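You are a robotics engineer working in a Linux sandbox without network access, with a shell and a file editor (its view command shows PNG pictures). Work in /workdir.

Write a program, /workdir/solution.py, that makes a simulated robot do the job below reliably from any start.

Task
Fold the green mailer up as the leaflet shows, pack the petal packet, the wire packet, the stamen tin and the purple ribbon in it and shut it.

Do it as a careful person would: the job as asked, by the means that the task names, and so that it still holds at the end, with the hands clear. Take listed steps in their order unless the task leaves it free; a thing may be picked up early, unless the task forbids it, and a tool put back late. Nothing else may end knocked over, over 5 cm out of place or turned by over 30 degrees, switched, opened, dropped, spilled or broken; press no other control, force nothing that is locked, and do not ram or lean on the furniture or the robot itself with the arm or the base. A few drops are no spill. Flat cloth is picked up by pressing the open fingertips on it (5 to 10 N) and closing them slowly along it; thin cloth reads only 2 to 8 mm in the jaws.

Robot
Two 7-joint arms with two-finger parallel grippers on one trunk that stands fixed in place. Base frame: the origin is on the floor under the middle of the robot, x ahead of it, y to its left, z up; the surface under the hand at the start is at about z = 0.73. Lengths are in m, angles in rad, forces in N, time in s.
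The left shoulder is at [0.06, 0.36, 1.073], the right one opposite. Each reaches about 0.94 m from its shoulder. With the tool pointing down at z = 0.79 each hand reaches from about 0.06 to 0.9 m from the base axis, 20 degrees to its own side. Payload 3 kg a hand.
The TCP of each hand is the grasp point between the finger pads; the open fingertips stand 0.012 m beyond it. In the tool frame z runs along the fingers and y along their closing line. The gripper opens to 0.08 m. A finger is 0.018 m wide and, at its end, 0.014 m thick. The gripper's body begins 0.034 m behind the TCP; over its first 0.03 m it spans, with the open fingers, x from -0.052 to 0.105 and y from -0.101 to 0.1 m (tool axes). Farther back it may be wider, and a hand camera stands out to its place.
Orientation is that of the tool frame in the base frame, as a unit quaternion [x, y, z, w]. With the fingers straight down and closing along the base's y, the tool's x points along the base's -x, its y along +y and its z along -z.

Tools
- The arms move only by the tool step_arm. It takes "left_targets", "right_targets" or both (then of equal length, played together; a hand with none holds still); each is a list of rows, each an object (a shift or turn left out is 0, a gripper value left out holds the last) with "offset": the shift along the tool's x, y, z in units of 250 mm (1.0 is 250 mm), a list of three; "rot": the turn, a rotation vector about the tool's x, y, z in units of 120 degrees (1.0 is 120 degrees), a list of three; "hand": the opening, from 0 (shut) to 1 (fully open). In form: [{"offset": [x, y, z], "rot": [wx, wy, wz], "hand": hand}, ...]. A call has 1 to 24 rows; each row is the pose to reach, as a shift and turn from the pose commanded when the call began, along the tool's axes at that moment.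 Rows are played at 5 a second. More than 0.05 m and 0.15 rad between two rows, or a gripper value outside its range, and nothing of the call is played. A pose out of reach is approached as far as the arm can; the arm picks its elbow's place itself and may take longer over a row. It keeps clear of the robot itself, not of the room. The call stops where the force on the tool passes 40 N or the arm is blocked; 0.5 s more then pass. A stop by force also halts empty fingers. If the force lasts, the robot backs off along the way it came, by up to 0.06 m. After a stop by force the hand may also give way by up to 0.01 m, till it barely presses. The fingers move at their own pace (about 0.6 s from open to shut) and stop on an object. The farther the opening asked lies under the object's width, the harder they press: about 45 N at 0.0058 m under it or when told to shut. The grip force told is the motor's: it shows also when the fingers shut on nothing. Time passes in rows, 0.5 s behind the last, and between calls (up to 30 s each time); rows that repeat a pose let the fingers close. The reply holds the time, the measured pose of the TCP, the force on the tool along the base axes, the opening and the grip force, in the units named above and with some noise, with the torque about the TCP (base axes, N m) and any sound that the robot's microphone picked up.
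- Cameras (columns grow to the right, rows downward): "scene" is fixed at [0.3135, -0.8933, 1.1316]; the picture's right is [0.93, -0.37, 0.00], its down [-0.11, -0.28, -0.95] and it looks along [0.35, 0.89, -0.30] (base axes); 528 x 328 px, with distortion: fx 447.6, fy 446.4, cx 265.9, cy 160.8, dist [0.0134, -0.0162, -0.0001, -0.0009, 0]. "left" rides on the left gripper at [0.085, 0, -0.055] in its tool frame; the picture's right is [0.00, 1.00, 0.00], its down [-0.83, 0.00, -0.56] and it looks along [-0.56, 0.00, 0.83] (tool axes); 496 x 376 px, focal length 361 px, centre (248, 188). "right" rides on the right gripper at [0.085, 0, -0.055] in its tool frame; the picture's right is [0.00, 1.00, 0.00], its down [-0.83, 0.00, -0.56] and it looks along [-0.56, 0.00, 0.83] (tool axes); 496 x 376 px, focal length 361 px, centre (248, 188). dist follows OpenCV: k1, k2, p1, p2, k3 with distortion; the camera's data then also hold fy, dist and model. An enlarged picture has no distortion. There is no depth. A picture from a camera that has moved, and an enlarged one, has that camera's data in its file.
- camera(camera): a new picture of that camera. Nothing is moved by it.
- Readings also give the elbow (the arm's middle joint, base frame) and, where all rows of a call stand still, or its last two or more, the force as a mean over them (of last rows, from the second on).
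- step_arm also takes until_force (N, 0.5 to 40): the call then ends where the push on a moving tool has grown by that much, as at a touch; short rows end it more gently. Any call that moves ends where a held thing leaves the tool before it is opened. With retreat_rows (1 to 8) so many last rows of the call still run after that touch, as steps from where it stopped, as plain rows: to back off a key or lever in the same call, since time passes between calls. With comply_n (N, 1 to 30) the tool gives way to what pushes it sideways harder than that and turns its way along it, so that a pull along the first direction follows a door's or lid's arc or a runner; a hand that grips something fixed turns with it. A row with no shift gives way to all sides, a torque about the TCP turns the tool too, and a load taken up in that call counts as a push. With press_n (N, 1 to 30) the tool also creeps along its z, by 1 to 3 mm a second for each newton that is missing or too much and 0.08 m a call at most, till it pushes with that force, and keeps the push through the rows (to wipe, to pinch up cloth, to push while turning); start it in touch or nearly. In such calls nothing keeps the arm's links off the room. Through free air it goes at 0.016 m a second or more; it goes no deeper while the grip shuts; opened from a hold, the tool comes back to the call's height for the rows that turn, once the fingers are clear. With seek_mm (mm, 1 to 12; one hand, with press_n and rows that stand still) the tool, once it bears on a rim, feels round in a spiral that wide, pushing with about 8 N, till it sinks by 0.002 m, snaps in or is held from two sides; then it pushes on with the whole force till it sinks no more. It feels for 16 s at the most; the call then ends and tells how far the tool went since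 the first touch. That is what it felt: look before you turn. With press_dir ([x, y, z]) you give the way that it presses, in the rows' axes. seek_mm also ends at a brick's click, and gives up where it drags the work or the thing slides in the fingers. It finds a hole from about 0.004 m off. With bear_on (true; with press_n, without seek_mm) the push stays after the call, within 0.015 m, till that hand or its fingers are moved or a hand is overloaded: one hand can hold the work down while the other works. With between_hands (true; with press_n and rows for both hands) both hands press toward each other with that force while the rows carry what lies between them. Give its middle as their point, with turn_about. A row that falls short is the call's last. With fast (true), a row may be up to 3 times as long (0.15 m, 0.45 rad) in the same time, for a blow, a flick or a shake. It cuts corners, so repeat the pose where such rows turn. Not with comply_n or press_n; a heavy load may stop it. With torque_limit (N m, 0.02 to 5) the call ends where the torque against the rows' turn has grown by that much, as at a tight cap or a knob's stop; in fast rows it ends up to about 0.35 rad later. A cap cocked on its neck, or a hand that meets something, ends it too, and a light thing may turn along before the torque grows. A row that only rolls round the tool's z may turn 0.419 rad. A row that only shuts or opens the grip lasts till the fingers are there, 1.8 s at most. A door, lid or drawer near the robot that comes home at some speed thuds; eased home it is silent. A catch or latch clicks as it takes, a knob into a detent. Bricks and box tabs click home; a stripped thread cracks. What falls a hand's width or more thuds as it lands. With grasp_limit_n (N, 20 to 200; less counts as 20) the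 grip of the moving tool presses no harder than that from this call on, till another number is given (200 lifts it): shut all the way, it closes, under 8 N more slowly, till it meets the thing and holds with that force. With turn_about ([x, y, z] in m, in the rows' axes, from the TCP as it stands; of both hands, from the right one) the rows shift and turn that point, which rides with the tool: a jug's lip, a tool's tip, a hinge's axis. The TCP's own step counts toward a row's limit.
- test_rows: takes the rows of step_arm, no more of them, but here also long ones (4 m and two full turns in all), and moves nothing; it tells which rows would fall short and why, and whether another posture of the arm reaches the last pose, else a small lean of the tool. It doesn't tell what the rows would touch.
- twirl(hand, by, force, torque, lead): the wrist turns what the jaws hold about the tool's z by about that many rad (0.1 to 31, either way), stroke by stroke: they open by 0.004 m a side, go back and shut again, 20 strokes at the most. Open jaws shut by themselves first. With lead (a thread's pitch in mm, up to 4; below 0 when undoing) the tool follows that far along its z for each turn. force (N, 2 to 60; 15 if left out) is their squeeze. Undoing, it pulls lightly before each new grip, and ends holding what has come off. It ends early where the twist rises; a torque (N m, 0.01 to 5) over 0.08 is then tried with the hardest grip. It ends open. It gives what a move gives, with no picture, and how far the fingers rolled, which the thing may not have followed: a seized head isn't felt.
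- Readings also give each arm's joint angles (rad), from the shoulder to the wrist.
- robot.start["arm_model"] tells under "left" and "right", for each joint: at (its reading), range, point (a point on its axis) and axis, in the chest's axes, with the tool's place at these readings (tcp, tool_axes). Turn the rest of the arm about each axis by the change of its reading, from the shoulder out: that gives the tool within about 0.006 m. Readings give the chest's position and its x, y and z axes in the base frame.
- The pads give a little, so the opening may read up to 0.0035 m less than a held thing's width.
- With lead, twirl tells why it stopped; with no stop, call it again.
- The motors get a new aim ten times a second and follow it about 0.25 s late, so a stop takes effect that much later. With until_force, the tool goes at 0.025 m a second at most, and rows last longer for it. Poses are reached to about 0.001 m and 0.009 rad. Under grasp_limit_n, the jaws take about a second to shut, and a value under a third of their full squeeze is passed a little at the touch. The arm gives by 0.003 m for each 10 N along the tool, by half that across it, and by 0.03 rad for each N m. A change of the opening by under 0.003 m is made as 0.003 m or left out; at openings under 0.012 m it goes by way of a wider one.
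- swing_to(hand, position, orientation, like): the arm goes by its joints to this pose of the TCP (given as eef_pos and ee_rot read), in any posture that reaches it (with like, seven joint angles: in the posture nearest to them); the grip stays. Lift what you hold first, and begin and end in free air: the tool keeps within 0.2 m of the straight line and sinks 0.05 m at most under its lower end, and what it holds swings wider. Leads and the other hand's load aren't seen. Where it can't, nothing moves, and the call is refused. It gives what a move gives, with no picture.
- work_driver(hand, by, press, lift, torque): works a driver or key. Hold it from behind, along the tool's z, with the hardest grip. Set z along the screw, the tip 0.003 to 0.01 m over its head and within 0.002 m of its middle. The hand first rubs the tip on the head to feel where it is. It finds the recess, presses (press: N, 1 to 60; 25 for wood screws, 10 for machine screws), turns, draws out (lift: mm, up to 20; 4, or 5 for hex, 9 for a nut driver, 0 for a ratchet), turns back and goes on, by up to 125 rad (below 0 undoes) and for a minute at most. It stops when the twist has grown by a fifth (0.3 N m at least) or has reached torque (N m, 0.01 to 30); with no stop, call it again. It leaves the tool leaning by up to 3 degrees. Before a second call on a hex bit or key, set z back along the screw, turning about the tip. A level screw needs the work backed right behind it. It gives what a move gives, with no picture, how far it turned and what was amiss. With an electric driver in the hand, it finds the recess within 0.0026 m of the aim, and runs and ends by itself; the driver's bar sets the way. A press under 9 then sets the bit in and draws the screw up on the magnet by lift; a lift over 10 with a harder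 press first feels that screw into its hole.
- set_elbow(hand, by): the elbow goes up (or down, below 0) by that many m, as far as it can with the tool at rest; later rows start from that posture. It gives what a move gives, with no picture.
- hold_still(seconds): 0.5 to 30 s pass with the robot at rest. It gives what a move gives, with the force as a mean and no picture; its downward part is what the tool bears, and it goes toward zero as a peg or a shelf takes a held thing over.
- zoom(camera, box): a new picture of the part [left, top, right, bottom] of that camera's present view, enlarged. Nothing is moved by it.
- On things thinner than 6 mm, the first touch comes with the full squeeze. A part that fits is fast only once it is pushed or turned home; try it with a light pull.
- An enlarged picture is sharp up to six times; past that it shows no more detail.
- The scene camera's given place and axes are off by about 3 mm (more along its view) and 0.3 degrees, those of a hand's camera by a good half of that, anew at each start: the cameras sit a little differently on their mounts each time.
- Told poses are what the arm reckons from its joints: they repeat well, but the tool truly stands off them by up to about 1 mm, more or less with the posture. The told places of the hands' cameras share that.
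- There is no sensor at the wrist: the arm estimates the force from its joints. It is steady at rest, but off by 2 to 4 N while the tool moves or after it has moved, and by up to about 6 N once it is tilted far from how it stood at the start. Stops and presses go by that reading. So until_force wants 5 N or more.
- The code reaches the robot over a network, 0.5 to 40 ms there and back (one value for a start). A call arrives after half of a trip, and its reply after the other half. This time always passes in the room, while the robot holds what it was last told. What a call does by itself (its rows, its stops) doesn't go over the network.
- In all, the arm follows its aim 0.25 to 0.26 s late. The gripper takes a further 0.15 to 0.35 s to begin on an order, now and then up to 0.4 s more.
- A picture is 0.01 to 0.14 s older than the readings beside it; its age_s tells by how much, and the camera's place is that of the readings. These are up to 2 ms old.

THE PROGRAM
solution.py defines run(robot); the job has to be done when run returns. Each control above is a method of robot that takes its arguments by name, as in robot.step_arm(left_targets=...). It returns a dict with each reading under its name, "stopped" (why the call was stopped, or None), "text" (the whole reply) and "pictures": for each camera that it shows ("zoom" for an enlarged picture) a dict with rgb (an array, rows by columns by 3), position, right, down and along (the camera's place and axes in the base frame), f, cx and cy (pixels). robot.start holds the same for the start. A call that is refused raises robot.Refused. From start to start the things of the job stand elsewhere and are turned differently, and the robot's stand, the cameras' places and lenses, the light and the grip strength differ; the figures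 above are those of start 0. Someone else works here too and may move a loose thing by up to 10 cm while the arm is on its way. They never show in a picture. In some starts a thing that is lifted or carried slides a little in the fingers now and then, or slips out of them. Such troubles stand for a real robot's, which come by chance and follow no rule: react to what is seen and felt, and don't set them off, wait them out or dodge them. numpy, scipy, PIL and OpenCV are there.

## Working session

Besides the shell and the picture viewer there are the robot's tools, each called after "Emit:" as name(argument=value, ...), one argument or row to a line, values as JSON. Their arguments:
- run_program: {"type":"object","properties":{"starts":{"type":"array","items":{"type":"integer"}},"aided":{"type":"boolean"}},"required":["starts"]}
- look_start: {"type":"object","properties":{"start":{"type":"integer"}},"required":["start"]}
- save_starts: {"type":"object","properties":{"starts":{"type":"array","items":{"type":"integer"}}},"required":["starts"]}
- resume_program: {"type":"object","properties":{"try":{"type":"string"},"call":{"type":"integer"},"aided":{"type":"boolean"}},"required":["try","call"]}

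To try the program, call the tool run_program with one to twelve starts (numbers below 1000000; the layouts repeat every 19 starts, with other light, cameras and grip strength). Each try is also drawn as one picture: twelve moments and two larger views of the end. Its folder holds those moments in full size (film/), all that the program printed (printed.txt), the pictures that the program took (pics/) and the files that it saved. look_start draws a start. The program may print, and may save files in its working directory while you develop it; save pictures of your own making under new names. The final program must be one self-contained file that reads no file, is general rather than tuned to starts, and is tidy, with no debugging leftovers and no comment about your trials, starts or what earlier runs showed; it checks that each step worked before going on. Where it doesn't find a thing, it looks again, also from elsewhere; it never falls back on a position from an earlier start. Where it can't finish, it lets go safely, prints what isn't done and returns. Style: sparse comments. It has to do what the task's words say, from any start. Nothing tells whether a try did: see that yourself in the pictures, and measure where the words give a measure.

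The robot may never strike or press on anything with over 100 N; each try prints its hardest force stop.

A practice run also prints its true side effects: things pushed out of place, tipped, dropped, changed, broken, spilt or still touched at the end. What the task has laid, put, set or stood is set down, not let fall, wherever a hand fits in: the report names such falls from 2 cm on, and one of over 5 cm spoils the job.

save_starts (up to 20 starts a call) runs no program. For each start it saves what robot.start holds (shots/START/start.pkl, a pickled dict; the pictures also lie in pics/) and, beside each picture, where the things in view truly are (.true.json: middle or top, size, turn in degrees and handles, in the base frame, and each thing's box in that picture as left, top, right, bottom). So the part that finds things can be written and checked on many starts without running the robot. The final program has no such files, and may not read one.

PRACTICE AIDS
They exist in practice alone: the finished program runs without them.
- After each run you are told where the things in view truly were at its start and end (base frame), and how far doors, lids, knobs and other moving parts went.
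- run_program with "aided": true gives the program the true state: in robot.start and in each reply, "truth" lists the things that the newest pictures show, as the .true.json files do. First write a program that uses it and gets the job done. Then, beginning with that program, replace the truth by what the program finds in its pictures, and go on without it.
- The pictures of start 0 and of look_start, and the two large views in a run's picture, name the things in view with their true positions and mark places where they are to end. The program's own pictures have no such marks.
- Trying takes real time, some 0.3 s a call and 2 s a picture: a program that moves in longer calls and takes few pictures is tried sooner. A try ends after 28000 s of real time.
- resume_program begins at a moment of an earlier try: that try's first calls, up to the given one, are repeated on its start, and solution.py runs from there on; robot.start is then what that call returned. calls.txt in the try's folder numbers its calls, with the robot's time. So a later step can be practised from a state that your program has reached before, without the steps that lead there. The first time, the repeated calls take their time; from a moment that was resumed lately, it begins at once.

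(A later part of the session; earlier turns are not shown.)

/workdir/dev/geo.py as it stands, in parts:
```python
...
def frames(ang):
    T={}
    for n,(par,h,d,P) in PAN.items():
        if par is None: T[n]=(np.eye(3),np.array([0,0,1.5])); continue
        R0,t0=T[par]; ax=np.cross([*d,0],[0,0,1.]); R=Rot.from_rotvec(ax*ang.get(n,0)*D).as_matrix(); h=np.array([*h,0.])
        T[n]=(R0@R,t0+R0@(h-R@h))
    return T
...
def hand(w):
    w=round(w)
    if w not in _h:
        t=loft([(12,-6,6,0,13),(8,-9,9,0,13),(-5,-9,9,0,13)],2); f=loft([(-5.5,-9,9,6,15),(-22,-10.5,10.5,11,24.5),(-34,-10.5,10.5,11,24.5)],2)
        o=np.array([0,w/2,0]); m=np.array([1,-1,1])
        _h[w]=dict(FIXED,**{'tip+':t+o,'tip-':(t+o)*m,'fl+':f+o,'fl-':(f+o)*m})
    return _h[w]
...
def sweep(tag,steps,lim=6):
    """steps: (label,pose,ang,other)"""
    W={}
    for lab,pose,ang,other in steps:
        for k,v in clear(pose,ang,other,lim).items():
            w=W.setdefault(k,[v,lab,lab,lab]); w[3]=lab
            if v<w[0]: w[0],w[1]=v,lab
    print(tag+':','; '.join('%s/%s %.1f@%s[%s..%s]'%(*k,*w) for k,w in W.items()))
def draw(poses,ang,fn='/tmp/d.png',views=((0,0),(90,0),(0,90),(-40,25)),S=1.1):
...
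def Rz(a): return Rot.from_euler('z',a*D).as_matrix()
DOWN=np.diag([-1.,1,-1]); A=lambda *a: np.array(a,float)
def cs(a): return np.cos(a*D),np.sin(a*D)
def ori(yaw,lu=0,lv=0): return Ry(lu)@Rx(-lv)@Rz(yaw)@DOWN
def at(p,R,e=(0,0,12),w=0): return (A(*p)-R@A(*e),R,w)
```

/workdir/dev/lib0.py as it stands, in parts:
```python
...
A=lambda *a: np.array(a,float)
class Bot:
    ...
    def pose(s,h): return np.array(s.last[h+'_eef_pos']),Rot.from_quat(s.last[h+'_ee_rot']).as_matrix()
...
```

```bash
cd /workdir; cat > dev/kin.py <<'E'
import pickle,json,numpy as np
from geo import *
AM=pickle.load(open('/workdir/shots/0/start.pkl','rb'))['arm_model']; CH=np.array([0,0,1.073])
POSES=json.load(open('/workdir/dev/poses.json'))
def rod(a,t):
    K=np.array([[0,-a[2],a[1]],[a[2],0,-a[0]],[-a[1],a[0],0]]); return np.eye(3)+np.sin(t)*K+(1-np.cos(t))*K@K
def fk(h,q):
    m=AM[h]; R=np.eye(3); t=CH.copy(); P=[];Ax=[]
    for a,p,q0,qi in zip(np.array(m['axis']),np.array(m['point']),m['at'],q):
        a=a/np.linalg.norm(a); P.append(R@p+t); Ax.append(R@a); Ri=rod(a,qi-q0); t=t+R@(p-Ri@p); R=R@Ri
    return R@m['tcp']+t,R@np.array(m['tool_axes']).T,np.array(P),np.array(Ax)
def twist(R,h):
    z=-R[:,2]; ax=np.cross([0,0,1.],z); n=np.linalg.norm(ax); tv=ax/n*np.arctan2(n,z[2]) if n>1e-9 else ax*0
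    Y=Rot.from_rotvec(-tv).as_matrix()@R@DOWN; y=np.degrees(np.arctan2(Y[1,0],Y[0,0])); c=-90 if h=='left' else 65
    return tv,(y-c+180)%360-180+c
def ik(h,p,R,q=None):
    lo,hi=np.array(AM[h]['range']).T
    if q is None:
        s=-1 if h=='left' else 1; az=np.arctan2(p[1]+.36*s,p[0]-.06); q=np.array([s*az,.5,0,2.,0,.7,-s*(twist(R,h)[1]*D-az)]); q=np.clip(q,lo,hi)
    for i in range(60):
        t,Rt,P,Ax=fk(h,q); e=np.r_[p-t,.3*Rot.from_matrix(R@Rt.T).as_rotvec()]
        J=np.vstack([np.cross(Ax,t-P).T,.3*Ax.T]); Ji=J.T@np.linalg.inv(J@J.T+2e-4*np.eye(6))
        g=np.array([0,0,-.1*q[2],0,-.02*q[4],0,0])+np.maximum(lo+.3-q,0)*.3+np.minimum(hi-.3-q,0)*.3
        dq=Ji@e+(np.eye(7)-Ji@J)@g*(i<50); q=np.clip(q+dq*min(1,.3/np.abs(dq).max()),lo,hi)
    return q,np.linalg.norm(e)*1e3,min((q-lo).min(),(hi-q).min())
def caps(h,q):
    t,R,P,Ax=fk(h,q); seg=lambda a,b,r:[(a+(b-a)*s,r) for s in np.linspace(0,1,6)]
    f=P[4]-Ax[4]*.384
    return seg(P[1],P[3],.065)+seg(f,P[4],.06)+seg(P[4],P[6]+0,.055)+seg(t-R[:,2]*.15,t-R[:,2]*.25,.048)
def world(pose,lay):
    x,y,h=lay; M=Rz(h); return np.array([x,y,.73])+M@pose[0]*1e-3,M@pose[1]
def reach(tag,pairs,lays=None):
    """pairs: list of (left pose|None, right pose|None)"""
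    out=[]
    for i,lay in (enumerate(POSES) if lays is None else lays.items()):
        err={'left':0,'right':0}; mg={'left':9,'right':9}; gap=999; low=999
        for pr in pairs:
            C=[]
            for h,ps in zip(('left','right'),pr):
                if ps is None: continue
                q,e,m=ik(h,*world(ps,lay)); err[h]=max(err[h],e); mg[h]=min(mg[h],m); C.append(caps(h,q))
                low=min(low,min(c[2]-r-.73 for c,r in C[-1])*1e3)
            if len(C)==2: gap=min(gap,min(np.linalg.norm(a-b)-r-s for a,r in C[0] for b,s in C[1])*1e3)
        f=''.join(' %s%s'%(h[0].upper(),'!%d'%err[h] if err[h]>2 else '~%.2f'%mg[h]) for h in err if err[h]>2 or mg[h]<.15)
        if gap<30: f+=' gap%d'%gap
        if low<35: f+=' low%d'%low
        if f: out.append('%s:%s'%(i,f))
    print(tag,'reach:',' |'.join(out) or 'ok')
E
cat > /tmp/t.py <<'E'
import sys; sys.path.insert(0,'/workdir/dev')
from kin import *
H=at((15,-58,4),ori(180,10),w=80)
def Q(a,v,R,L=58,d=8):
    c,s=cs(a)
    p=(-56.5-L*c-1.5*s,v,1.5+L*s-1.5*c-d) if a<90 else (-56.5-(L-d)*c-1.5*s,v,1.5+(L-d)*s-1.5*c)
    return at(p,R,(0,53,12),80)
print(ik('right',*world(H,POSES[0]))[0].round(2))
reach('blocked case',[(at((-175,-25,100),ori(-90),w=80),H)],{0:POSES[0]})
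reach('fine case',[(at((-175,25,100),ori(-90),w=80),H)],{0:POSES[0]})
reach('lift',[(Q(a,25,ori(-90,1.5),d=0),H) for a in(0,58)])
reach('push',[(Q(a,78,ori(-90,1.5,10)),H) for a in(20,90,150)])
E
time python3 /tmp/t.py
```

```text
[ 0.26  0.57  0.02  2.22  0.06  0.53 -2.97]
blocked case reach: 0: gap2 low-42
fine case reach: 0: low-60
lift reach: 0: gap21 low-187 |1: gap-3 low-166 |2: low-209 |3: gap-23 low-135 |4: low-201 |5: low-213 |6: gap26 low-197 |7: low-185 |8: low-194 |9: gap2 low-149 |10: gap-9 low-135 |11: gap2 low-162 |12: low-188 |13: low-210 |14: gap15 low-182 |15: gap0 low-156 |16: gap15 low-175 |17: low-197 |18: gap0 low-146
push reach: 0: low-208 |1: low-203 |2: low-201 |3: gap11 low-161 |4: low-204 |5: low-214 |6: low-222 |7: low-194 |8: low-200 |9: low-190 |10: low-188 |11: low-157 |12: low-202 |13: low-222 |14: low-215 |15: low-199 |16: low-202 |17: low-199 |18: low-195
real	0m3.572s
user	0m3.664s
sys	0m0.083s
```

```bash
cd /workdir; sed -i 's/    f=P\[4\]-Ax\[4\]\*.384/    f=P[4]-Ax[4]*.384*np.sign(Ax[4]@(P[4]-P[3]))/' dev/kin.py; python3 /tmp/t.py
cat > /tmp/t2.py <<'E'
import sys; sys.path.insert(0,'/workdir/dev')
from kin import *
def pt(n,ang,u,v,o=0):
    R,t=frames(ang)[n]; return R@A(u,v,o)+t
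# side lift
H=at((-12,30,4),ori(0,-10),w=80)
st=[];prs=[]
for a in range(0,81,8):
    ang={'front':85,'back':a,'lid':a*.3,'tuck':0}
    p=pt('tuck',ang,243,-80)+A(0,0,-1-4*min(1,a/30))
    P=at(p,ori(0,0,-min(20,a/2)+1.5),(0,13,12),0); st.append((a,P,ang,H)); prs.append((H,P))
sweep('lift',st); sweep('holder',[(a,H,ang,None) for a,P,ang,_ in st]); reach('lift',prs[::5])
# from behind
st=[];prs=[]
for a in range(50,146,10):
    ang={'front':85,'back':a,'lid':max(0,85-a) if a<100 else 0}
    lean=np.interp(a,(50,95,145),(42,42,0))
    R=ori(180,lean); n=A(np.sin(a*D),0,-np.cos(a*D))
    p=pt('back',ang,56.5+np.interp(a,(50,80),(58,52)),20,-1.5)
    T=hand(0)['tip+']; P=at(p,R); d=((T@R.T+P[0]-p)@n).min(); P=(P[0]-n*d,R,0)
    st.append((a,P,ang,None)); prs.append((None,P))
sweep('behind',st); reach('behind',prs[::4])
draw([H,st[5][1]],st[5][2])
E
python3 /tmp/t2.py
```

```text
[ 0.26  0.57  0.02  2.22  0.06  0.53 -2.97]
blocked case reach: 0: gap2
fine case reach: ok
lift reach: 0: gap21 |1: gap-3 |3: gap24 |6: gap26 |9: gap2 |10: gap-9 |14: gap15 |15: gap0 |16: gap15 |18: gap0
push reach: ok
lift: tip+/table 0.5@0[0..0]; tip+/tuck -0.0@0[0..80]; tip-/table 0.8@0[0..0]; fl+/tuck 3.8@64[24..80]
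holder: tip+/table 3.0@0[0..80]; tip+/base -0.0@0[0..80]; tip-/table 3.0@0[0..80]; tip-/base -0.0@0[0..80]
lift reach: 5: R~0.09
behind: box/lid -1.3@70[50..90]; tip+/back -0.0@90[50..140]; tip+/lid 0.2@80[50..140]; tip-/back -0.0@90[50..140]; tip-/lid 0.2@80[50..140]
behind reach: ok
```

```bash
cd /workdir; cat > /tmp/t.py <<'E'
import sys; sys.path.insert(0,'/workdir/dev')
from kin import *
def Q(a,v,R,L=58,d=8):
    c,s=cs(a)
    p=(-56.5-L*c-1.5*s,v,1.5+L*s-1.5*c-d) if a<90 else (-56.5-(L-d)*c-1.5*s,v,1.5+(L-d)*s-1.5*c)
    return at(p,R,(0,53,12),80)
for v,lv,v0 in((60,0,-58),(70,0,-50),(60,10,-50),(72,15,-50),(60,25,-50)):
    H=at((15,v0,4),ori(180,10),w=80); print(v,lv,v0)
    reach('lift',[(Q(a,v,ori(-90,1.5,lv),d=0),H) for a in(0,58,150)])
    sweep('push',[(a,Q(a,v,ori(-90,1.5,lv)),{'front':a},H) for a in range(100,156,10)],10)
E
python3 /tmp/t.py
```

```text
60 0 -58
lift reach: 0: gap26 |1: gap5 |6: gap21 |9: gap10 |10: gap-16 |14: gap12 |15: gap1 |16: gap22 |18: gap-8
push: tip+/front 0.0@100[100..150]; fl+/front 9.6@100[100..110]; body/other -11.5@150[100..150]; fl+/other -4.2@150[130..150]
70 0 -50
lift reach: 0: gap29 |1: gap9 |6: gap24 |9: gap14 |10: gap-14 |14: gap15 |15: gap5 |16: gap25 |18: gap-4
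push: tip+/front 0.0@100[100..150]; fl+/front 9.6@100[100..110]; body/other -11.6@120[100..150]; fl+/other -2.5@150[130..150]
60 10 -50
lift reach: 10: gap18 |18: gap23
push: tip+/front -0.9@150[100..150]; fl+/front 7.8@100[100..130]; body/other -11.6@140[100..150]; fl+/other -5.5@150[130..150]; tip+/other 8.6@150[150..150]
72 15 -50
lift reach: ok
push: tip+/front -1.3@150[100..150]; tip+/lfe 9.5@100[100..120]; fl+/front 6.7@100[100..130]; body/other 3.6@150[100..150]; fl+/other 8.1@150[150..150]
60 25 -50
lift reach: ok
push: tip+/front -1.5@150[100..150]; fl+/front 4.2@100[100..150]; body/other 0.6@150[100..150]; fl+/other 2.3@150[140..150]
```

```bash
cd /workdir; cat > dev/core.py <<'E'
"""Fold the green mailer, pack the four things into it and shut it.

Lengths are in mm and angles in degrees. The mailer's frame has its origin on the table under the middle of
the floor panel, u toward the lid, v to the left and z up.
"""
from collections import namedtuple

import cv2
import numpy as np
from scipy.spatial.transform import Rotation

HANDS = ('left', 'right')
DOWN = np.diag([-1., 1., -1.])
MIRROR = np.diag([1., -1., 1.])
UP = np.array([0., 0., 1.])
CARD = 3.

Pose = namedtuple('Pose', 'p R gap')


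class Setback(Exception):
    """A step did not have its effect."""


def vec(*a):
    return np.array(a, float)


def cs(angle):
    return np.cos(np.radians(angle)), np.sin(np.radians(angle))


def turn(axis, angle):
    x, y, z = axis
    K = np.array([[0, -z, y], [z, 0, -x], [-y, x, 0.]])
    c, s = cs(angle)
    return np.eye(3) + s * K + (1 - c) * K @ K


def attitude(yaw, back=0., left=0.):
    """Fingers down, camera toward -u, then turned by yaw and leant with the wrist toward +u and +v."""
    return turn((0, 1, 0), back) @ turn((1, 0, 0), -left) @ turn(UP, yaw) @ DOWN


def place(point, R, gap=0., spot=(0, 0, 12)):
    """The pose that brings a spot of the tool to a point."""
    return Pose(vec(*point) - R @ vec(*spot), R, gap)


def shifted(pose, *by, gap=None):
    return Pose(pose.p + vec(*by), pose.R, pose.gap if gap is None else gap)


def drawn_back(pose, by, gap=None):
    return shifted(pose, *(-by * pose.R[:, 2]), gap=gap)


def tip_corners(pose, fingers=(1, -1)):
    corners = [(x, f * (pose.gap / 2 + y), z) for f in fingers for y in (0, 13)
               for x, z in ((-9, 8), (-6, 12), (6, 12), (9, 8))]
    return pose.p + np.array(corners) @ pose.R.T


def against(pose, point, normal, fingers=(1, -1)):
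    """The pose moved along a plane's normal until the fingertips just touch the plane."""
    return shifted(pose, *(-((tip_corners(pose, fingers) - point) @ normal).min() * normal))


def at_height(pose, z):
    return against(pose, z * UP, UP)


def lean_and_yaw(R, hand):
    """Splits an attitude, with the yaw counted within the range of that hand's wrist."""
    axis = np.cross(UP, -R[:, 2])
    size = np.linalg.norm(axis)
    lean = axis * np.arctan2(size, -R[2, 2]) / max(size, 1e-9)
    flat = Rotation.from_rotvec(-lean).as_matrix() @ R @ DOWN
    middle = -80 if hand == 'left' else 70
    return lean, (np.degrees(np.arctan2(flat[1, 0], flat[0, 0])) - middle + 180) % 360 - 180 + middle


class Arms:
    """The robot's two hands, in the base frame."""

    def __init__(self, robot):
        self.robot = robot
        self.reply = robot.start
        self.aim = {h: self.pose(h) for h in HANDS}

    def call(self, control, **arguments):
        reply = getattr(self.robot, control)(**arguments)
        if 'left_eef_pos' in reply:
            self.reply = reply
        return reply

    def pose(self, hand):
        r = self.reply
        return Pose(vec(*r[hand + '_eef_pos']) * 1e3, Rotation.from_quat(r[hand + '_ee_rot']).as_matrix(),
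                    r[hand + '_gripper_width'] * 1e3)

    def force(self, hand):
        return vec(*self.reply[hand + '_contact_force'])

    def wait(self, seconds):
        self.call('hold_still', seconds=seconds)

    def rows(self, hand, way, step):
        rows, last = [], self.aim[hand]
        for pose in way:
            (lean0, yaw0), (lean1, yaw1) = lean_and_yaw(last.R, hand), lean_and_yaw(pose.R, hand)
            angle = np.hypot(np.degrees(np.linalg.norm(lean1 - lean0)), yaw1 - yaw0)
            n = max(1, int(np.ceil(max(np.linalg.norm(pose.p - last.p) / step, angle / 8))))
            for t in np.arange(1, n + 1) / n:
                R = Rotation.from_rotvec(lean0 + t * (lean1 - lean0)).as_matrix() @ turn(UP, yaw0 + t * (yaw1 - yaw0))
                rows.append(Pose(last.p + t * (pose.p - last.p), R @ DOWN, last.gap + t * (pose.gap - last.gap)))
            last = pose
        return rows

    def move(self, ways, step=45., **options):
        """Plays each hand's list of poses; raises Setback where a hand is stopped or falls short."""
        plan = {h: self.rows(h, way, step) for h, way in ways.items()}
        n = max(map(len, plan.values()))
        plan = {h: rows + rows[-1:] * (n - len(rows)) for h, rows in plan.items()}
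        for first in range(0, n, 20):
            targets = {}
            for h, rows in plan.items():
                p, R, _ = self.aim[h]
                targets[h + '_targets'] = [
                    {'offset': (R.T @ (row.p - p) / 250).tolist(),
                     'rot': (np.degrees(Rotation.from_matrix(R.T @ row.R).as_rotvec()) / 120).tolist(),
                     'hand': float(np.clip(row.gap / 80, 0, 1))} for row in rows[first:first + 20]]
            stopped = self.call('step_arm', **targets, **options)['stopped']
            for h, rows in plan.items():
                self.aim[h] = rows[first:first + 20][-1]
            if stopped:
                for h in HANDS if 'now the measured' in stopped else plan:
                    self.aim[h] = self.pose(h)._replace(gap=self.aim[h].gap)
                raise Setback('a hand was stopped: ' + stopped[:90])
            for h in plan:
                if np.linalg.norm(self.aim[h].p - self.pose(h).p) > 14:
                    raise Setback('the %s hand fell short' % h)


E
cat > dev/model.py <<'E'
EAR = [(59.5, 92.5), (112, 92.5), (111, 119), (96.5, 145), (64, 145), (59.5, 140)]
WING = [(117.5, 84.5), (217.5, 84.5), (200.5, 133.5), (164, 133.5), (143, 121), (127, 108), (119, 95)]
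TUCK = [(224, -80), (254, -80), (265, -77), (273, -69), (276, -58), (276, 58), (273, 69), (265, 77), (254, 80),
        (224, 80)]
INNER = [(-54, 160.5), (54, 160.5), (50.5, 217), (-50.5, 217)]
Panel = namedtuple('Panel', 'parent hinge outward outline')


def oblong(u0, u1, v0, v1):
    return [(u0, v0), (u1, v0), (u1, v1), (u0, v1)]


def blank_panels():
    panels = {'floor': (None, 0, (1, 0), oblong(-56.5, 56.5, -96, 96)),
              'front': ('floor', 56.5, (-1, 0), oblong(-114.5, -56.5, -92.5, 92.5)),
              'back': ('floor', 56.5, (1, 0), oblong(56.5, 114.5, -92.5, 92.5)),
              'lid': ('back', 114.5, (1, 0), oblong(114.5, 224, -84.5, 84.5)),
              'tuck': ('lid', 224, (1, 0), TUCK)}
    for side, s in zip(HANDS, (1, -1)):
        for name, parent, hinge, outline in (
                ('front ear', 'front', 92.5, [(-u, v) for u, v in EAR]), ('back ear', 'back', 92.5, EAR),
                ('wing', 'lid', 84.5, WING), ('outer', 'floor', 96, oblong(-58, 58, 96, 154)),
                ('top', side + ' outer', 154, oblong(-54, 54, 154, 160.5)), ('inner', side + ' top', 160.5, INNER)):
            panels[side + ' ' + name] = (parent, hinge, (0, s), [(u, v * s) for u, v in outline])
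    return {name: Panel(parent, hinge, vec(*out, 0), np.array(outline, float))
            for name, (parent, hinge, out, outline) in panels.items()}


PANELS = blank_panels()


def panel_frames(folds):
    """For each panel, the turn and shift that take its flat (u, v, 0) to the mailer's frame."""
    frames = {'floor': (np.eye(3), CARD / 2 * UP)}
    for name, panel in PANELS.items():
        if panel.parent:
            R0, t0 = frames[panel.parent]
            R = turn(np.cross(panel.outward, UP), folds.get(name, 0))
            hinge = panel.hinge * panel.outward
            frames[name] = R0 @ R, t0 + R0 @ (hinge - R @ hinge)
    return frames


def on_panel(name, folds, u, v, inward=0.):
    """A point of a panel, and the normal of the panel's outer face."""
    R, t = panel_frames(folds)[name]
    return R @ vec(u, v, inward) + t, -R[:, 2]


class Mailer:
    def __init__(self, origin, heading):
        self.origin, self.heading = vec(*origin), heading
        self.folds = dict.fromkeys(list(PANELS)[1:], 0.)

    @property
    def axes(self):
        return turn(UP, self.heading)


E
cat > dev/aid.py <<'E'
import pickle
TRUE={'front':'front wall','back':'back wall','lid':'lid','tuck':'tuck flap'}
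for _s in HANDS:
    for _a,_b in(('front ear','front ear'),('back ear','back ear'),('wing','lid wing'),('outer','outer wall'),('top','wall top'),('inner','inner wall')): TRUE[_s+' '+_a]=_s+' '+_b
PIV={'front':(-56.5,0),'back':(56.5,0),'lid':(114.5,0),'tuck':(224,0)}
for _s,_g in zip(HANDS,(1,-1)):
    for _n,_p in(('front ear',(-86.2,92.5)),('back ear',(86.3,92.5)),('wing',(167.9,84.5)),('outer',(0,96)),('top',(0,154)),('inner',(0,160.5))): PIV[_s+' '+_n]=(_p[0],_p[1]*_g)
T={}; NCALL=[0]
_call=Arms.call
def _aided(self,control,**k):
    r=_call(self,control,**k); NCALL[0]+=1
    if r.get('truth') is not None:
        for t in T.values(): t['live']=False
        for t in r['truth']: T[t['name'].replace('green mailer ','')]=dict(t,live=True)
    return r
Arms.call=_aided
def true_folds(): return {n:T[m]['now'] for n,m in TRUE.items() if m in T}
def true_pose():
    f=true_folds(); a=[(0,0)]; b=[T['green mailer']['centre'][:2]]
    for n,m in TRUE.items():
        if m in T and T[m]['live'] and (PANELS[n].parent=='floor' or T.get(TRUE[PANELS[n].parent],{}).get('live')):
            a.append(on_panel(n,f,*PIV[n])[0][:2]); b.append(T[m]['pivot'][:2])
    a=np.array(a,float); b=np.array(b)*1e3; h=(T['green mailer']['yaw']+180)%180-90
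    if len(a)>2:
        x=(a-a.mean(0))@[1,1j]; y=(b-b.mean(0))@[1,1j]; h1=np.degrees(np.angle((y*x.conj()).sum())); h=float(np.clip(h1,h-.5,h+.5))
    return b.mean(0)-turn(UP,h)[:2,:2]@a.mean(0),h
def zoom_on(job,X=(0,0,50),size=420):
    p=SCENE[0]; d=(job.box.origin+job.box.axes@vec(*X))/1e3-p['position']; z=d@p['along']
    x=p['f']*(d@p['right'])/z+p['cx']; y=p['f']*(d@p['down'])/z+p['cy']; w=min(p['f']*size/1e3/z/2,262)
    x=np.clip(x,w,528-w); y=np.clip(y,w*.62,328-w*.62)
    job.arms.call('zoom',camera='scene',box=[int(k) for k in(x-w,y-w*.62,x+w,y+w*.62)])
SCENE=[]
def aided_look(job,*a,**k):
    if not SCENE:
        SCENE.append(job.arms.call('camera',camera='scene')['pictures']['scene'])
    else: zoom_on(job)
    c,h=true_pose()
    if job.box is None: job.box=Mailer((*c,730),h)
    job.box.origin[:2]=c; job.box.heading=h; job.box.folds.update(true_folds()); say(job,'look')
def say(job,tag):
    o='[%d] %s t=%.0f'%(NCALL[0],tag,job.arms.reply['time_s'])
    for h in HANDS: o+=' %s%s'%(h[0].upper(),(job.box.axes.T@job.arms.force(h)).round().astype(int).tolist())
    if 'green mailer' in T:
        c,h=true_pose(); d=job.box.axes.T[:2,:2]@(c-job.box.origin[:2])
        o+=' off(%.1f,%.1f,%.1f) tilt%d '%(*d,h-job.box.heading,T['green mailer']['tilt'])
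        o+=' '.join('%s=%.0f'%(''.join(w[0] for w in n.split()) if ' ' in n else n,a) for n,a in true_folds().items() if abs(a)>1.5 and T[TRUE[n]]['live'])
    print(o.replace(', ',','))
E
cat > dev/job.py <<'E'
class Job:
    """Strokes are written for the right hand working and the left one holding; side mirrors them."""

    def __init__(self, robot):
        self.arms = Arms(robot)
        self.box = None
        self.side = 'right'

    def hand(self, role):
        return self.side if role == 'work' else HANDS[self.side == 'left']

    def flip(self):
        return MIRROR if self.side == 'left' else np.eye(3)

    def to_base(self, pose):
        F, A = self.flip(), self.box.axes
        return Pose(self.box.origin + A @ F @ pose.p, A @ F @ pose.R @ F, pose.gap)

    def to_box(self, pose):
        F, A = self.flip(), self.box.axes
        return Pose(F @ A.T @ (pose.p - self.box.origin), F @ A.T @ pose.R @ F, pose.gap)

    def where(self, role):
        return self.to_box(self.arms.pose(self.hand(role)))

    def aim(self, role):
        return self.to_box(self.arms.aim[self.hand(role)])

    def force(self, role):
        return self.flip() @ self.box.axes.T @ self.arms.force(self.hand(role))

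    def go(self, step=45., **ways):
        self.arms.move({self.hand(role): [self.to_base(p) for p in way] for role, way in ways.items()}, step)

    def nudge_frame(self, *by):
        self.box.origin += self.box.axes @ self.flip() @ vec(*by)

    def over(self, role, pose, height):
        """A way to a pose that crosses at no less than a height."""
        now = self.aim(role)
        return [shifted(now, 0, 0, max(0, height - now.p[2])), shifted(pose, 0, 0, max(0, height - pose.p[2])), pose]

    def push_until(self, role, direction, force, stiffness, reach):
        """Moves a hand on by small steps until it meets this much more force."""
        before, gone = self.force(role), 0.
        while gone < reach:
            missing = force - (before - self.force(role)) @ direction
            if missing < .15 * force:
                return
            step = max(1., missing / stiffness)
            self.go(2., **{role: [shifted(self.aim(role), *(step * direction))]})
            gone += step
        raise Setback('the %s hand met nothing' % self.hand(role))

    def hold_down(self, pose):
        self.go(hold=[at_height(pose, CARD + 3)])
        self.push_until('hold', -UP, 23, 3.3, 18)

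    def let_up(self):
        self.go(hold=[shifted(self.aim('hold'), 0, 0, 25)])

    def take_edge(self, pose, direction, force, stiffness, gap=4.):
        """Sets the fingertip down beside a flat panel's edge and presses on that edge."""
        beside = shifted(pose, *(-gap * direction))
        self.go(work=[at_height(beside, 4)])
        self.go(2., work=[at_height(beside, 0)])
        for _ in range(2):
            height = tip_corners(self.where('work'))[:, 2].min()
            if height > .7:
                self.go(2., work=[shifted(self.aim('work'), 0, 0, -height)])
        self.push_until('work', direction, force, stiffness, gap + 8 + force / stiffness * 1.5)

    def fold_front(self):
        self.side = 'left'
        R, spot = attitude(90, 1.5, -15), (0, -53, 12)

        def on_edge(angle, radius, below=0.):
            point, _ = on_panel('front', {'front': angle}, -56.5 - radius, -74, -1.5)
            return at_height(place(point, R, 80, spot), point[2] - below)

        def on_face(angle):
            point, normal = on_panel('front', {'front': angle}, -106.5, -74, -1.5)
            return against(place(point, R, 80, spot), point, normal)

        holder = place((15, 56, 60), attitude(-180, 10), 80)
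        self.go(hold=self.over('hold', holder, 120), work=self.over('work', shifted(on_edge(0, 66), 0, 0, 40), 120))
        self.hold_down(holder); say(self,'held')
        self.take_edge(on_edge(0, 58), vec(1, 0, 0), 9, 2.5); say(self,'edge')
        self.nudge_frame(self.where('work').p[0] - on_edge(0, 58).p[0], 0, 0)
        preload = self.aim('work').p[0] - on_edge(0, 58).p[0]; print('pre',preload)
        self.go(work=[on_edge(a, 57 - preload, -.3) for a in (2, 5, 9, 14, 20, 27, 34, 42, 50, 58)]); say(self,'lifted')
        self.go(work=[on_edge(58, 68), on_edge(35, 70), on_edge(8, 68)]); say(self,'rest')
        self.go(work=[on_edge(a, 56.5, 8) for a in range(18, 90, 8)] + [on_face(a) for a in range(90, 151, 10)])
        self.arms.wait(8); say(self,'dwell')
        self.go(work=[on_face(a) for a in (135, 120, 105, 90, 75)] + [shifted(on_face(75), -5, 0, 50)]); say(self,'done')
        self.let_up()

    def raise_lid(self):
        self.side = 'right'

        def on_edge(angle, inward, below):
            point, _ = on_panel('tuck', {'back': angle, 'lid': .22 * angle}, 243, inward - 80, -1.5)
            R = attitude(0, 0, 1.5 - min(20, angle / 3))
            return at_height(place(point, R, 0, (0, 13, 12)), point[2] - below)

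        holder = place((-12, 30, 70), attitude(0, -10), 80)
        self.go(hold=self.over('hold', shifted(holder, 0, 0, 20), 120),
                work=self.over('work', shifted(on_edge(0, -8, 0), 0, 0, 40), 120))
        self.hold_down(holder); say(self,'held')
        self.take_edge(on_edge(0, 0, 0), vec(0, 1, 0), 4.5, .9); say(self,'edge')
        inward = self.aim('work').p[1] - on_edge(0, 0, 0).p[1]; print('pre',inward)
        for seq in((1, 2.5, 5, 8),(12,16,22,30),(38,46,54),(62,70,78)):
            self.go(work=[on_edge(a, inward, 0) for a in seq]); say(self,'lift %d'%seq[-1])
        self.arms.wait(4); zoom_on(self)
        self.go(work=[on_edge(a, inward, 0) for a in (70, 62, 54, 46)]); say(self,'down')
        self.go(work=[on_edge(46, -25, 0)]); say(self,'rest')


E
cat > dev/main.py <<'E'
def run(robot):
    job=Job(robot); aided_look(job)
    try:
        for s in STEPS:
            s(job); aided_look(job)
    except Setback as e:
        say(job,'SETBACK %s'%e); print(job.arms.reply['text'][:400]); zoom_on(job)
E
cat > dev/b <<'E'
#!/bin/bash
cd /workdir; (cat dev/core.py dev/model.py dev/job.py dev/aid.py dev/main.py; echo "STEPS=[$1]") > solution.py; python3 -m py_compile solution.py
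E
chmod +x dev/b; dev/b "Job.fold_front,lambda j:j.go(hold=[shifted(j.aim('hold'),100,60,100)]),Job.raise_lid"
```

```text
(no output)
```

Emit:
run_program(
  starts=[0],
  aided=true,
)

```text
start 0: the program ran to its end; ended at 64 s after 43 calls; force stops 0; side effects: parcel is still touched; picture: runs/028_start0/film.png
truly, at the start (base frame, m): green mailer middle [0.522, -0.161, 0.731], turned -87.0 degrees; petal packet middle [0.67, 0.237, 0.745], turned 120.0 degrees; green mailer inside top [0.526, -0.161, 0.733], turned -87.0 degrees; wire packet middle [0.743, 0.28, 0.744], turned 120.0 degrees; stamen tin middle [0.741, 0.117, 0.745], turned 30.0 degrees; purple ribbon middle [0.814, 0.16, 0.745], turned -150.0 degrees; green mailer right back ear middle [0.613, -0.273, 0.731], turned to 0.0 degrees (shut 90.0, open 0.0); green mailer right lid wing middle [0.698, -0.257, 0.731], turned to 0.0 degrees (shut 90.0, open 0.0); green mailer back wall middle [0.608, -0.156, 0.731], turned to -0.0 degrees (shut 90.0, open 0.0); green mailer right outer wall middle [0.529, -0.286, 0.731], turned to -0.0 degrees (shut 90.0, open 0.0); green mailer lid middle [0.691, -0.151, 0.731], turned to -0.0 degrees (shut 90.0, open 0.0); green mailer right wall top middle [0.531, -0.318, 0.731], turned to 0.0 degrees (shut 90.0, open 0.0); green mailer right inner wall middle [0.533, -0.35, 0.731], turned to 0.0 degrees (shut 90.0, open 0.0); green mailer tuck flap middle [0.771, -0.146, 0.731], turned to -0.0 degrees (shut 90.0, open 0.0); green mailer right front ear middle [0.445, -0.283, 0.731], turned to -0.0 degrees (shut 90.0, open 0.0); green mailer left lid wing middle [0.686, -0.045, 0.731], turned to 0.0 degrees (shut 90.0, open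 0.0)
truly, at the end (base frame, m): green mailer middle [0.528, -0.162, 0.731], turned -87.0 degrees; petal packet middle [0.67, 0.237, 0.745], turned 120.0 degrees; green mailer inside top [0.532, -0.162, 0.733], turned -87.0 degrees; wire packet middle [0.743, 0.28, 0.744], turned 120.0 degrees; stamen tin middle [0.741, 0.117, 0.745], turned 30.0 degrees; purple ribbon middle [0.814, 0.16, 0.745], turned -150.0 degrees; green mailer front wall middle [0.442, -0.166, 0.732], turned to 0.1 degrees (shut 90.0, open 0.0); green mailer left outer wall middle [0.521, -0.037, 0.732], turned to 0.0 degrees (shut 90.0, open 0.0); green mailer back wall middle [0.613, -0.158, 0.732], turned to 0.9 degrees (shut 90.0, open 0.0); green mailer left front ear middle [0.438, -0.049, 0.732], turned to 0.0 degrees (shut 90.0, open 0.0); green mailer left wall top middle [0.52, -0.005, 0.732], turned to -0.0 degrees (shut 90.0, open 0.0); green mailer left back ear middle [0.606, -0.041, 0.732], turned to 0.0 degrees (shut 90.0, open 0.0); green mailer right outer wall middle [0.534, -0.287, 0.732], turned to 0.0 degrees (shut 90.0, open 0.0); green mailer left inner wall middle [0.518, 0.027, 0.732], turned to -0.0 degrees (shut 90.0, open 0.0); green mailer right lid wing middle [0.703, -0.26, 0.732], turned to -0.0 degrees (shut 90.0, open 0.0); green mailer right front ear middle [0.449, -0.284, 0.732], turned to 0.0 degrees (shut 90.0, open 0.0)
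truly, parts that move: green mailer right back ear turns from 90 (shut) to 0 (open) degrees: 0 at the start, 0 to 0 on the way, 0 at the end; green mailer right lid wing turns from 90 (shut) to 0 (open) degrees: 0 at the start, 0 to 0 on the way, -0 at the end; green mailer back wall turns from 90 (shut) to 0 (open) degrees: -0 at the start, -0 to 6.6 on the way, 0.9 at the end; green mailer right outer wall turns from 90 (shut) to 0 (open) degrees: -0 at the start, -0 to 0.1 on the way, 0 at the end; green mailer lid turns from 90 (shut) to 0 (open) degrees: -0 at the start, -1.1 to 4.7 on the way, -1.1 at the end; green mailer right wall top turns from 90 (shut) to 0 (open) degrees: 0 at the start, 0 to 0 on the way, 0 at the end; green mailer right inner wall turns from 90 (shut) to 0 (open) degrees: 0 at the start, 0 to 0 on the way, -0 at the end; green mailer tuck flap turns from 90 (shut) to 0 (open) degrees: -0 at the start, -0.4 to 0.1 on the way, -0.4 at the end
[1] look t=0 L[0,0,0] R[0,0,0] off(0.0,0.0,0.0) tilt0 
[7] held t=10 L[0,-1,-2] R[-7,-1,24] off(0.4,0.2,0.0) tilt0 
[16] edge t=17 L[-12,1,10] R[-6,-1,23] off(0.5,0.1,0.0) tilt0 
pre 5.064755284648896
[17] lifted t=20 L[1,-2,0] R[-2,-1,23] off(3.4,0.4,-1.1) tilt0 
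[18] rest t=21 L[0,-1,0] R[-2,0,22] off(3.3,0.4,-1.1) tilt0 
[20] dwell t=33 L[0,-1,-1] R[-2,0,22] off(3.3,0.3,-1.0) tilt0 
[21] done t=35 L[1,-1,-1] R[-1,-1,22] off(3.2,0.4,-1.0) tilt0 
[23] look t=36 L[0,-1,0] R[0,0,1] off(0.0,0.0,0.0) tilt0 
[25] look t=37 L[1,-1,0] R[1,0,1] off(0.0,0.0,0.0) tilt0 
[31] held t=47 L[-4,5,22] R[0,-1,1] off(0.9,-1.4,-0.0) tilt0 
[34] edge t=50 L[-4,5,22] R[3,-4,1] off(1.2,-1.7,0.3) tilt0 
pre 1.0
[35] lift 8 t=52 L[-3,5,21] R[3,-2,0] off(1.8,-1.5,0.5) tilt0 back=7 lid=5
[36] lift 30 t=54 L[-3,4,21] R[0,0,1] off(1.7,-1.5,0.5) tilt0 
[37] lift 54 t=55 L[-3,4,22] R[0,-1,1] off(1.8,-1.6,0.5) tilt0 
[38] lift 78 t=56 L[-2,4,21] R[1,0,0] off(1.8,-1.7,0.5) tilt0 
[41] down t=63 L[-2,3,20] R[0,0,0] off(1.9,-1.8,0.5) tilt0 
[42] rest t=64 L[-2,2,20] R[1,1,0] off(1.9,-1.8,0.5) tilt0 
[43] look t=64 L[-2,2,20] R[1,1,0] off(0.0,0.0,0.0) tilt0
```

```bash
cd /workdir; python3 - <<'E'
s=open('dev/job.py').read()
a=s.index('    def take_edge'); z=s.index('    def fold_front')
s=s[:a]+'''    def take_edge(self, pose, direction, preload):
        """Sets the fingertip on the table beside a flat panel's edge and presses on that edge."""
        beside = shifted(pose, *(-5 * direction))
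        self.go(work=[at_height(beside, 5)])
        self.go(2., work=[at_height(beside, 3)])
        before = self.force('work')[2]
        for depth in (-1, -2.5, -4):
            self.go(2., work=[at_height(beside, depth)])
            if self.force('work')[2] - before > 4:
                break
        level = tip_corners(self.where('work'))[:, 2].min(); say(self,'touch %.1f %.1f'%(depth,level))
        self.go(2., work=[at_height(beside, level + .4), at_height(shifted(pose, *(preload * direction)), level + .4)])
        print('  tip',tip_corners(self.where('work'))[:, 2].min().round(1),'in',((self.where('work').p-pose.p)@direction).round(1))
        return level

'''+s[z:]
s=s.replace("self.take_edge(on_edge(0, 58), vec(1, 0, 0), 9, 2.5)","level = self.take_edge(on_edge(0, 58), vec(1, 0, 0), 7.5)").replace("57 - preload, -.3)","57 - preload, -level)")
s=s.replace("self.take_edge(on_edge(0, 0, 0), vec(0, 1, 0), 4.5, .9)","level = self.take_edge(on_edge(0, 0, 0), vec(0, 1, 0), 9)").replace("on_edge(a, inward, 0) for a in seq","on_edge(a, inward, -level) for a in seq")
open('dev/job.py','w').write(s)
E
dev/b "Job.fold_front,lambda j:j.go(hold=[shifted(j.aim('hold'),100,60,100)]),Job.raise_lid"
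```

```text
(no output)
```

Emit:
run_program(
  starts=[0],
  aided=true,
)

```text
start 0: the program ran to its end; ended at 66 s after 41 calls; force stops 0; side effects: parcel is still touched; picture: runs/029_start0/film.png
truly, at the start (base frame, m): green mailer middle [0.522, -0.161, 0.731], turned -87.0 degrees; petal packet middle [0.67, 0.237, 0.745], turned 120.0 degrees; green mailer inside top [0.526, -0.161, 0.733], turned -87.0 degrees; wire packet middle [0.743, 0.28, 0.744], turned 120.0 degrees; stamen tin middle [0.741, 0.117, 0.745], turned 30.0 degrees; purple ribbon middle [0.814, 0.16, 0.745], turned -150.0 degrees; green mailer right back ear middle [0.613, -0.273, 0.731], turned to 0.0 degrees (shut 90.0, open 0.0); green mailer right lid wing middle [0.698, -0.257, 0.731], turned to 0.0 degrees (shut 90.0, open 0.0); green mailer back wall middle [0.608, -0.156, 0.731], turned to -0.0 degrees (shut 90.0, open 0.0); green mailer right outer wall middle [0.529, -0.286, 0.731], turned to -0.0 degrees (shut 90.0, open 0.0); green mailer lid middle [0.691, -0.151, 0.731], turned to -0.0 degrees (shut 90.0, open 0.0); green mailer right wall top middle [0.531, -0.318, 0.731], turned to 0.0 degrees (shut 90.0, open 0.0); green mailer right inner wall middle [0.533, -0.35, 0.731], turned to 0.0 degrees (shut 90.0, open 0.0); green mailer tuck flap middle [0.771, -0.146, 0.731], turned to -0.0 degrees (shut 90.0, open 0.0); green mailer right front ear middle [0.445, -0.283, 0.731], turned to -0.0 degrees (shut 90.0, open 0.0); green mailer left lid wing middle [0.686, -0.045, 0.731], turned to 0.0 degrees (shut 90.0, open 0.0)
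truly, at the end (base frame, m): green mailer middle [0.529, -0.161, 0.731], turned -86.0 degrees; petal packet middle [0.67, 0.237, 0.745], turned 120.0 degrees; green mailer inside top [0.533, -0.161, 0.733], turned -86.0 degrees; wire packet middle [0.743, 0.28, 0.744], turned 120.0 degrees; stamen tin middle [0.741, 0.117, 0.745], turned 30.0 degrees; purple ribbon middle [0.814, 0.16, 0.745], turned -150.0 degrees; green mailer front wall middle [0.444, -0.167, 0.732], turned to 0.1 degrees (shut 90.0, open 0.0); green mailer left outer wall middle [0.52, -0.036, 0.732], turned to 0.0 degrees (shut 90.0, open 0.0); green mailer back wall middle [0.614, -0.155, 0.734], turned to 4.5 degrees (shut 90.0, open 0.0); green mailer left front ear middle [0.437, -0.049, 0.732], turned to 0.0 degrees (shut 90.0, open 0.0); green mailer left wall top middle [0.518, -0.004, 0.732], turned to -0.0 degrees (shut 90.0, open 0.0); green mailer left back ear middle [0.605, -0.038, 0.734], turned to 0.0 degrees (shut 90.0, open 0.0); green mailer right outer wall middle [0.537, -0.286, 0.732], turned to 0.0 degrees (shut 90.0, open 0.0); green mailer right lid wing middle [0.706, -0.255, 0.739], turned to -0.0 degrees (shut 90.0, open 0.0); green mailer left inner wall middle [0.516, 0.028, 0.732], turned to -0.0 degrees (shut 90.0, open 0.0); green mailer right front ear middle [0.453, -0.284, 0.732], turned to 0.0 degrees (shut 90.0, open 0.0)
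truly, parts that move: green mailer right back ear turns from 90 (shut) to 0 (open) degrees: 0 at the start, 0 to 0 on the way, 0 at the end; green mailer right lid wing turns from 90 (shut) to 0 (open) degrees: 0 at the start, 0 to 0 on the way, -0 at the end; green mailer back wall turns from 90 (shut) to 0 (open) degrees: -0 at the start, -0 to 6.8 on the way, 4.5 at the end; green mailer right outer wall turns from 90 (shut) to 0 (open) degrees: -0 at the start, -0 to -0 on the way, 0 at the end; green mailer lid turns from 90 (shut) to 0 (open) degrees: -0 at the start, -1 to 4.5 on the way, -1 at the end; green mailer right wall top turns from 90 (shut) to 0 (open) degrees: 0 at the start, 0 to 0 on the way, 0 at the end; green mailer right inner wall turns from 90 (shut) to 0 (open) degrees: 0 at the start, 0 to 0 on the way, -0 at the end; green mailer tuck flap turns from 90 (shut) to 0 (open) degrees: -0 at the start, -1 to 0.6 on the way, -1 at the end
[1] look t=0 L[0,0,0] R[0,0,0] off(0.0,0.0,0.0) tilt0 
[7] held t=10 L[0,-1,-2] R[-7,-1,24] off(0.4,0.2,0.0) tilt0 
[11] touch -2.5 1.1 t=13 L[-2,1,6] R[-7,-1,24] off(0.4,0.2,0.0) tilt0 
  tip 1.4 in 4.0
[12] edge t=16 L[-7,3,1] R[-3,-2,22] off(3.2,-0.2,-0.5) tilt0 
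pre 3.466206062551464
[13] lifted t=18 L[0,-1,-1] R[-1,-1,21] off(0.9,-0.2,-1.0) tilt0 
[14] rest t=19 L[1,-1,1] R[-1,-1,22] off(1.0,-0.2,-1.1) tilt0 
[16] dwell t=32 L[1,-1,0] R[-1,-1,21] off(1.0,-0.2,-1.1) tilt0 
[17] done t=34 L[0,0,-1] R[-1,-2,21] off(1.0,-0.2,-1.1) tilt0 
[19] look t=34 L[1,0,0] R[1,0,0] off(0.0,0.0,0.0) tilt0 
[21] look t=36 L[1,0,0] R[0,0,0] off(0.0,0.0,0.0) tilt0 
[27] held t=46 L[-5,5,24] R[0,-2,0] off(0.4,-0.7,0.0) tilt0 
[31] touch -2.5 0.4 t=50 L[-4,5,24] R[-2,-2,6] off(0.5,-0.8,0.1) tilt0 
  tip 1.3 in 4.8
[32] edge t=52 L[-3,5,24] R[5,-8,1] off(1.9,-0.2,1.0) tilt0 
pre 8.999999999999986
[33] lift 8 t=53 L[-3,5,23] R[4,-5,0] off(2.3,0.2,1.4) tilt0 back=7 lid=4
[34] lift 30 t=55 L[-2,5,23] R[0,-1,3] off(2.9,0.5,1.6) tilt0 back=4
[35] lift 54 t=57 L[-2,5,24] R[1,-1,1] off(2.8,0.3,1.6) tilt0 back=4
[36] lift 78 t=58 L[-1,5,23] R[0,0,2] off(2.8,0.1,1.6) tilt0 back=4
[39] down t=64 L[-2,6,24] R[1,1,1] off(3.0,-0.1,1.4) tilt0 back=4
[40] rest t=66 L[-2,5,24] R[0,1,1] off(3.0,-0.1,1.4) tilt0 back=4
[41] look t=66 L[-2,5,24] R[0,1,1] off(0.0,0.0,0.0) tilt0 back=4
```

```bash
cd /workdir
cat > /tmp/x.py <<'E'
def drag(j):
    j.side='left'
    H=place((0,0,60),attitude(0),80)
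    j.go(hold=j.over('hold',H,120))
    for f,du,dv,yaw in((7,0,60,0),(7,0,-60,0),(12,0,0,-20),(12,0,0,20)):
        j.go(hold=[at_height(H,CARD+3)]); j.push_until('hold',-UP,f,3.3,15); say(j,'pressed')
        p=j.aim('hold'); Z=turn(UP,yaw)
        try: j.go(8.,hold=[Pose(Z@p.p+vec(du,dv,0),Z@p.R,80)]); say(j,'dragged')
        except Setback as e: say(j,str(e))
        j.let_up(); aided_look(j)
    j.go(hold=[shifted(j.aim('hold'),0,0,80)])
def front(j):
    j.side='right'
    R, spot = attitude(90, 1.5), (0, -53, 12)
    def on_edge(angle, radius, below=0.):
        point, _ = on_panel('front', {'front': angle}, -56.5 - radius, -35, -1.5)
        return at_height(place(point, R, 80, spot), point[2] - below)
    holder = place((12, 20, 60), attitude(0), 80)
    j.go(work=j.over('work', shifted(on_edge(0, 66), 0, 0, 40), 120)); j.go(hold=j.over('hold', holder, 120))
    j.hold_down(holder); say(j,'held')
    level = j.take_edge(on_edge(0, 58), vec(1, 0, 0), 10); say(j,'edge')
    j.nudge_frame(j.where('work').p[0] - on_edge(0, 58).p[0], 0, 0)
    preload = j.aim('work').p[0] - on_edge(0, 58).p[0]; print('pre',preload)
    for seq in((2,5,9),(14,20),(27,34),(42,50)):
        j.go(work=[on_edge(a, 58 - preload, -level) for a in seq]); say(j,'lifted %.1f'%tip_corners(j.where('work'))[:,2].min())
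    j.go(work=[on_edge(50, 70)]); say(j,'rest')
def tuck(j):
    def on_edge(angle, inward, below, lean):
        point, _ = on_panel('tuck', {'back': angle, 'lid': min(angle*.6,8+.15*angle)}, 243, inward - 80, -1.5)
        R = attitude(0, 0, -lean)
        return place(point-below*UP, R, 0, (0, 13, 12))
    j.go(work=j.over('work',shifted(on_edge(0,-8,0,-1.5),0,0,40),130)[:1]+[place((-100,-200,130),attitude(45)),place((243,-120,130),attitude(0)),shifted(on_edge(0,-8,0,-1.5),0,0,40)])
    level = j.take_edge(on_edge(0, 0, 0,-1.5), vec(0, 1, 0), 11); say(j,'edge')
    for seq in((1,2.5,4),(6,8),(10,12)):
        j.go(work=[on_edge(a, 11, -level,-1.5) for a in seq]); say(j,'lift %.1f'%tip_corners(j.where('work'))[:,2].min())
    j.arms.wait(4); say(j,'dwell')
    j.go(work=[on_edge(8, 11, 0,-1.5),on_edge(8,-20,0,0)]); say(j,'rest')
    j.go(work=[at_height(on_edge(4,-15,0,18),2)]); j.go(5.,work=[at_height(on_edge(4,9,0,18),2)]); say(j,'engaged')
    for seq in((6,9,12),(16,22),(30,38),(46,54),(62,70),(78,)):
        j.go(work=[on_edge(a, 9, 8,18) for a in seq]); say(j,'lift %d'%seq[-1])
    j.arms.wait(4); zoom_on(j)
    j.go(work=[on_edge(a, 9, 8,18) for a in (70, 62, 54, 46)]); say(j,'down')
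    j.go(work=[on_edge(46, -25, 8,18)]); say(j,'rest')
E
sed -i 's#cat dev/core.py dev/model.py dev/job.py dev/aid.py dev/main.py;#cat dev/core.py dev/model.py dev/job.py dev/aid.py dev/main.py $2;#' dev/b; dev/b "drag,front,tuck" /tmp/x.py
```

```text
(no output)
```

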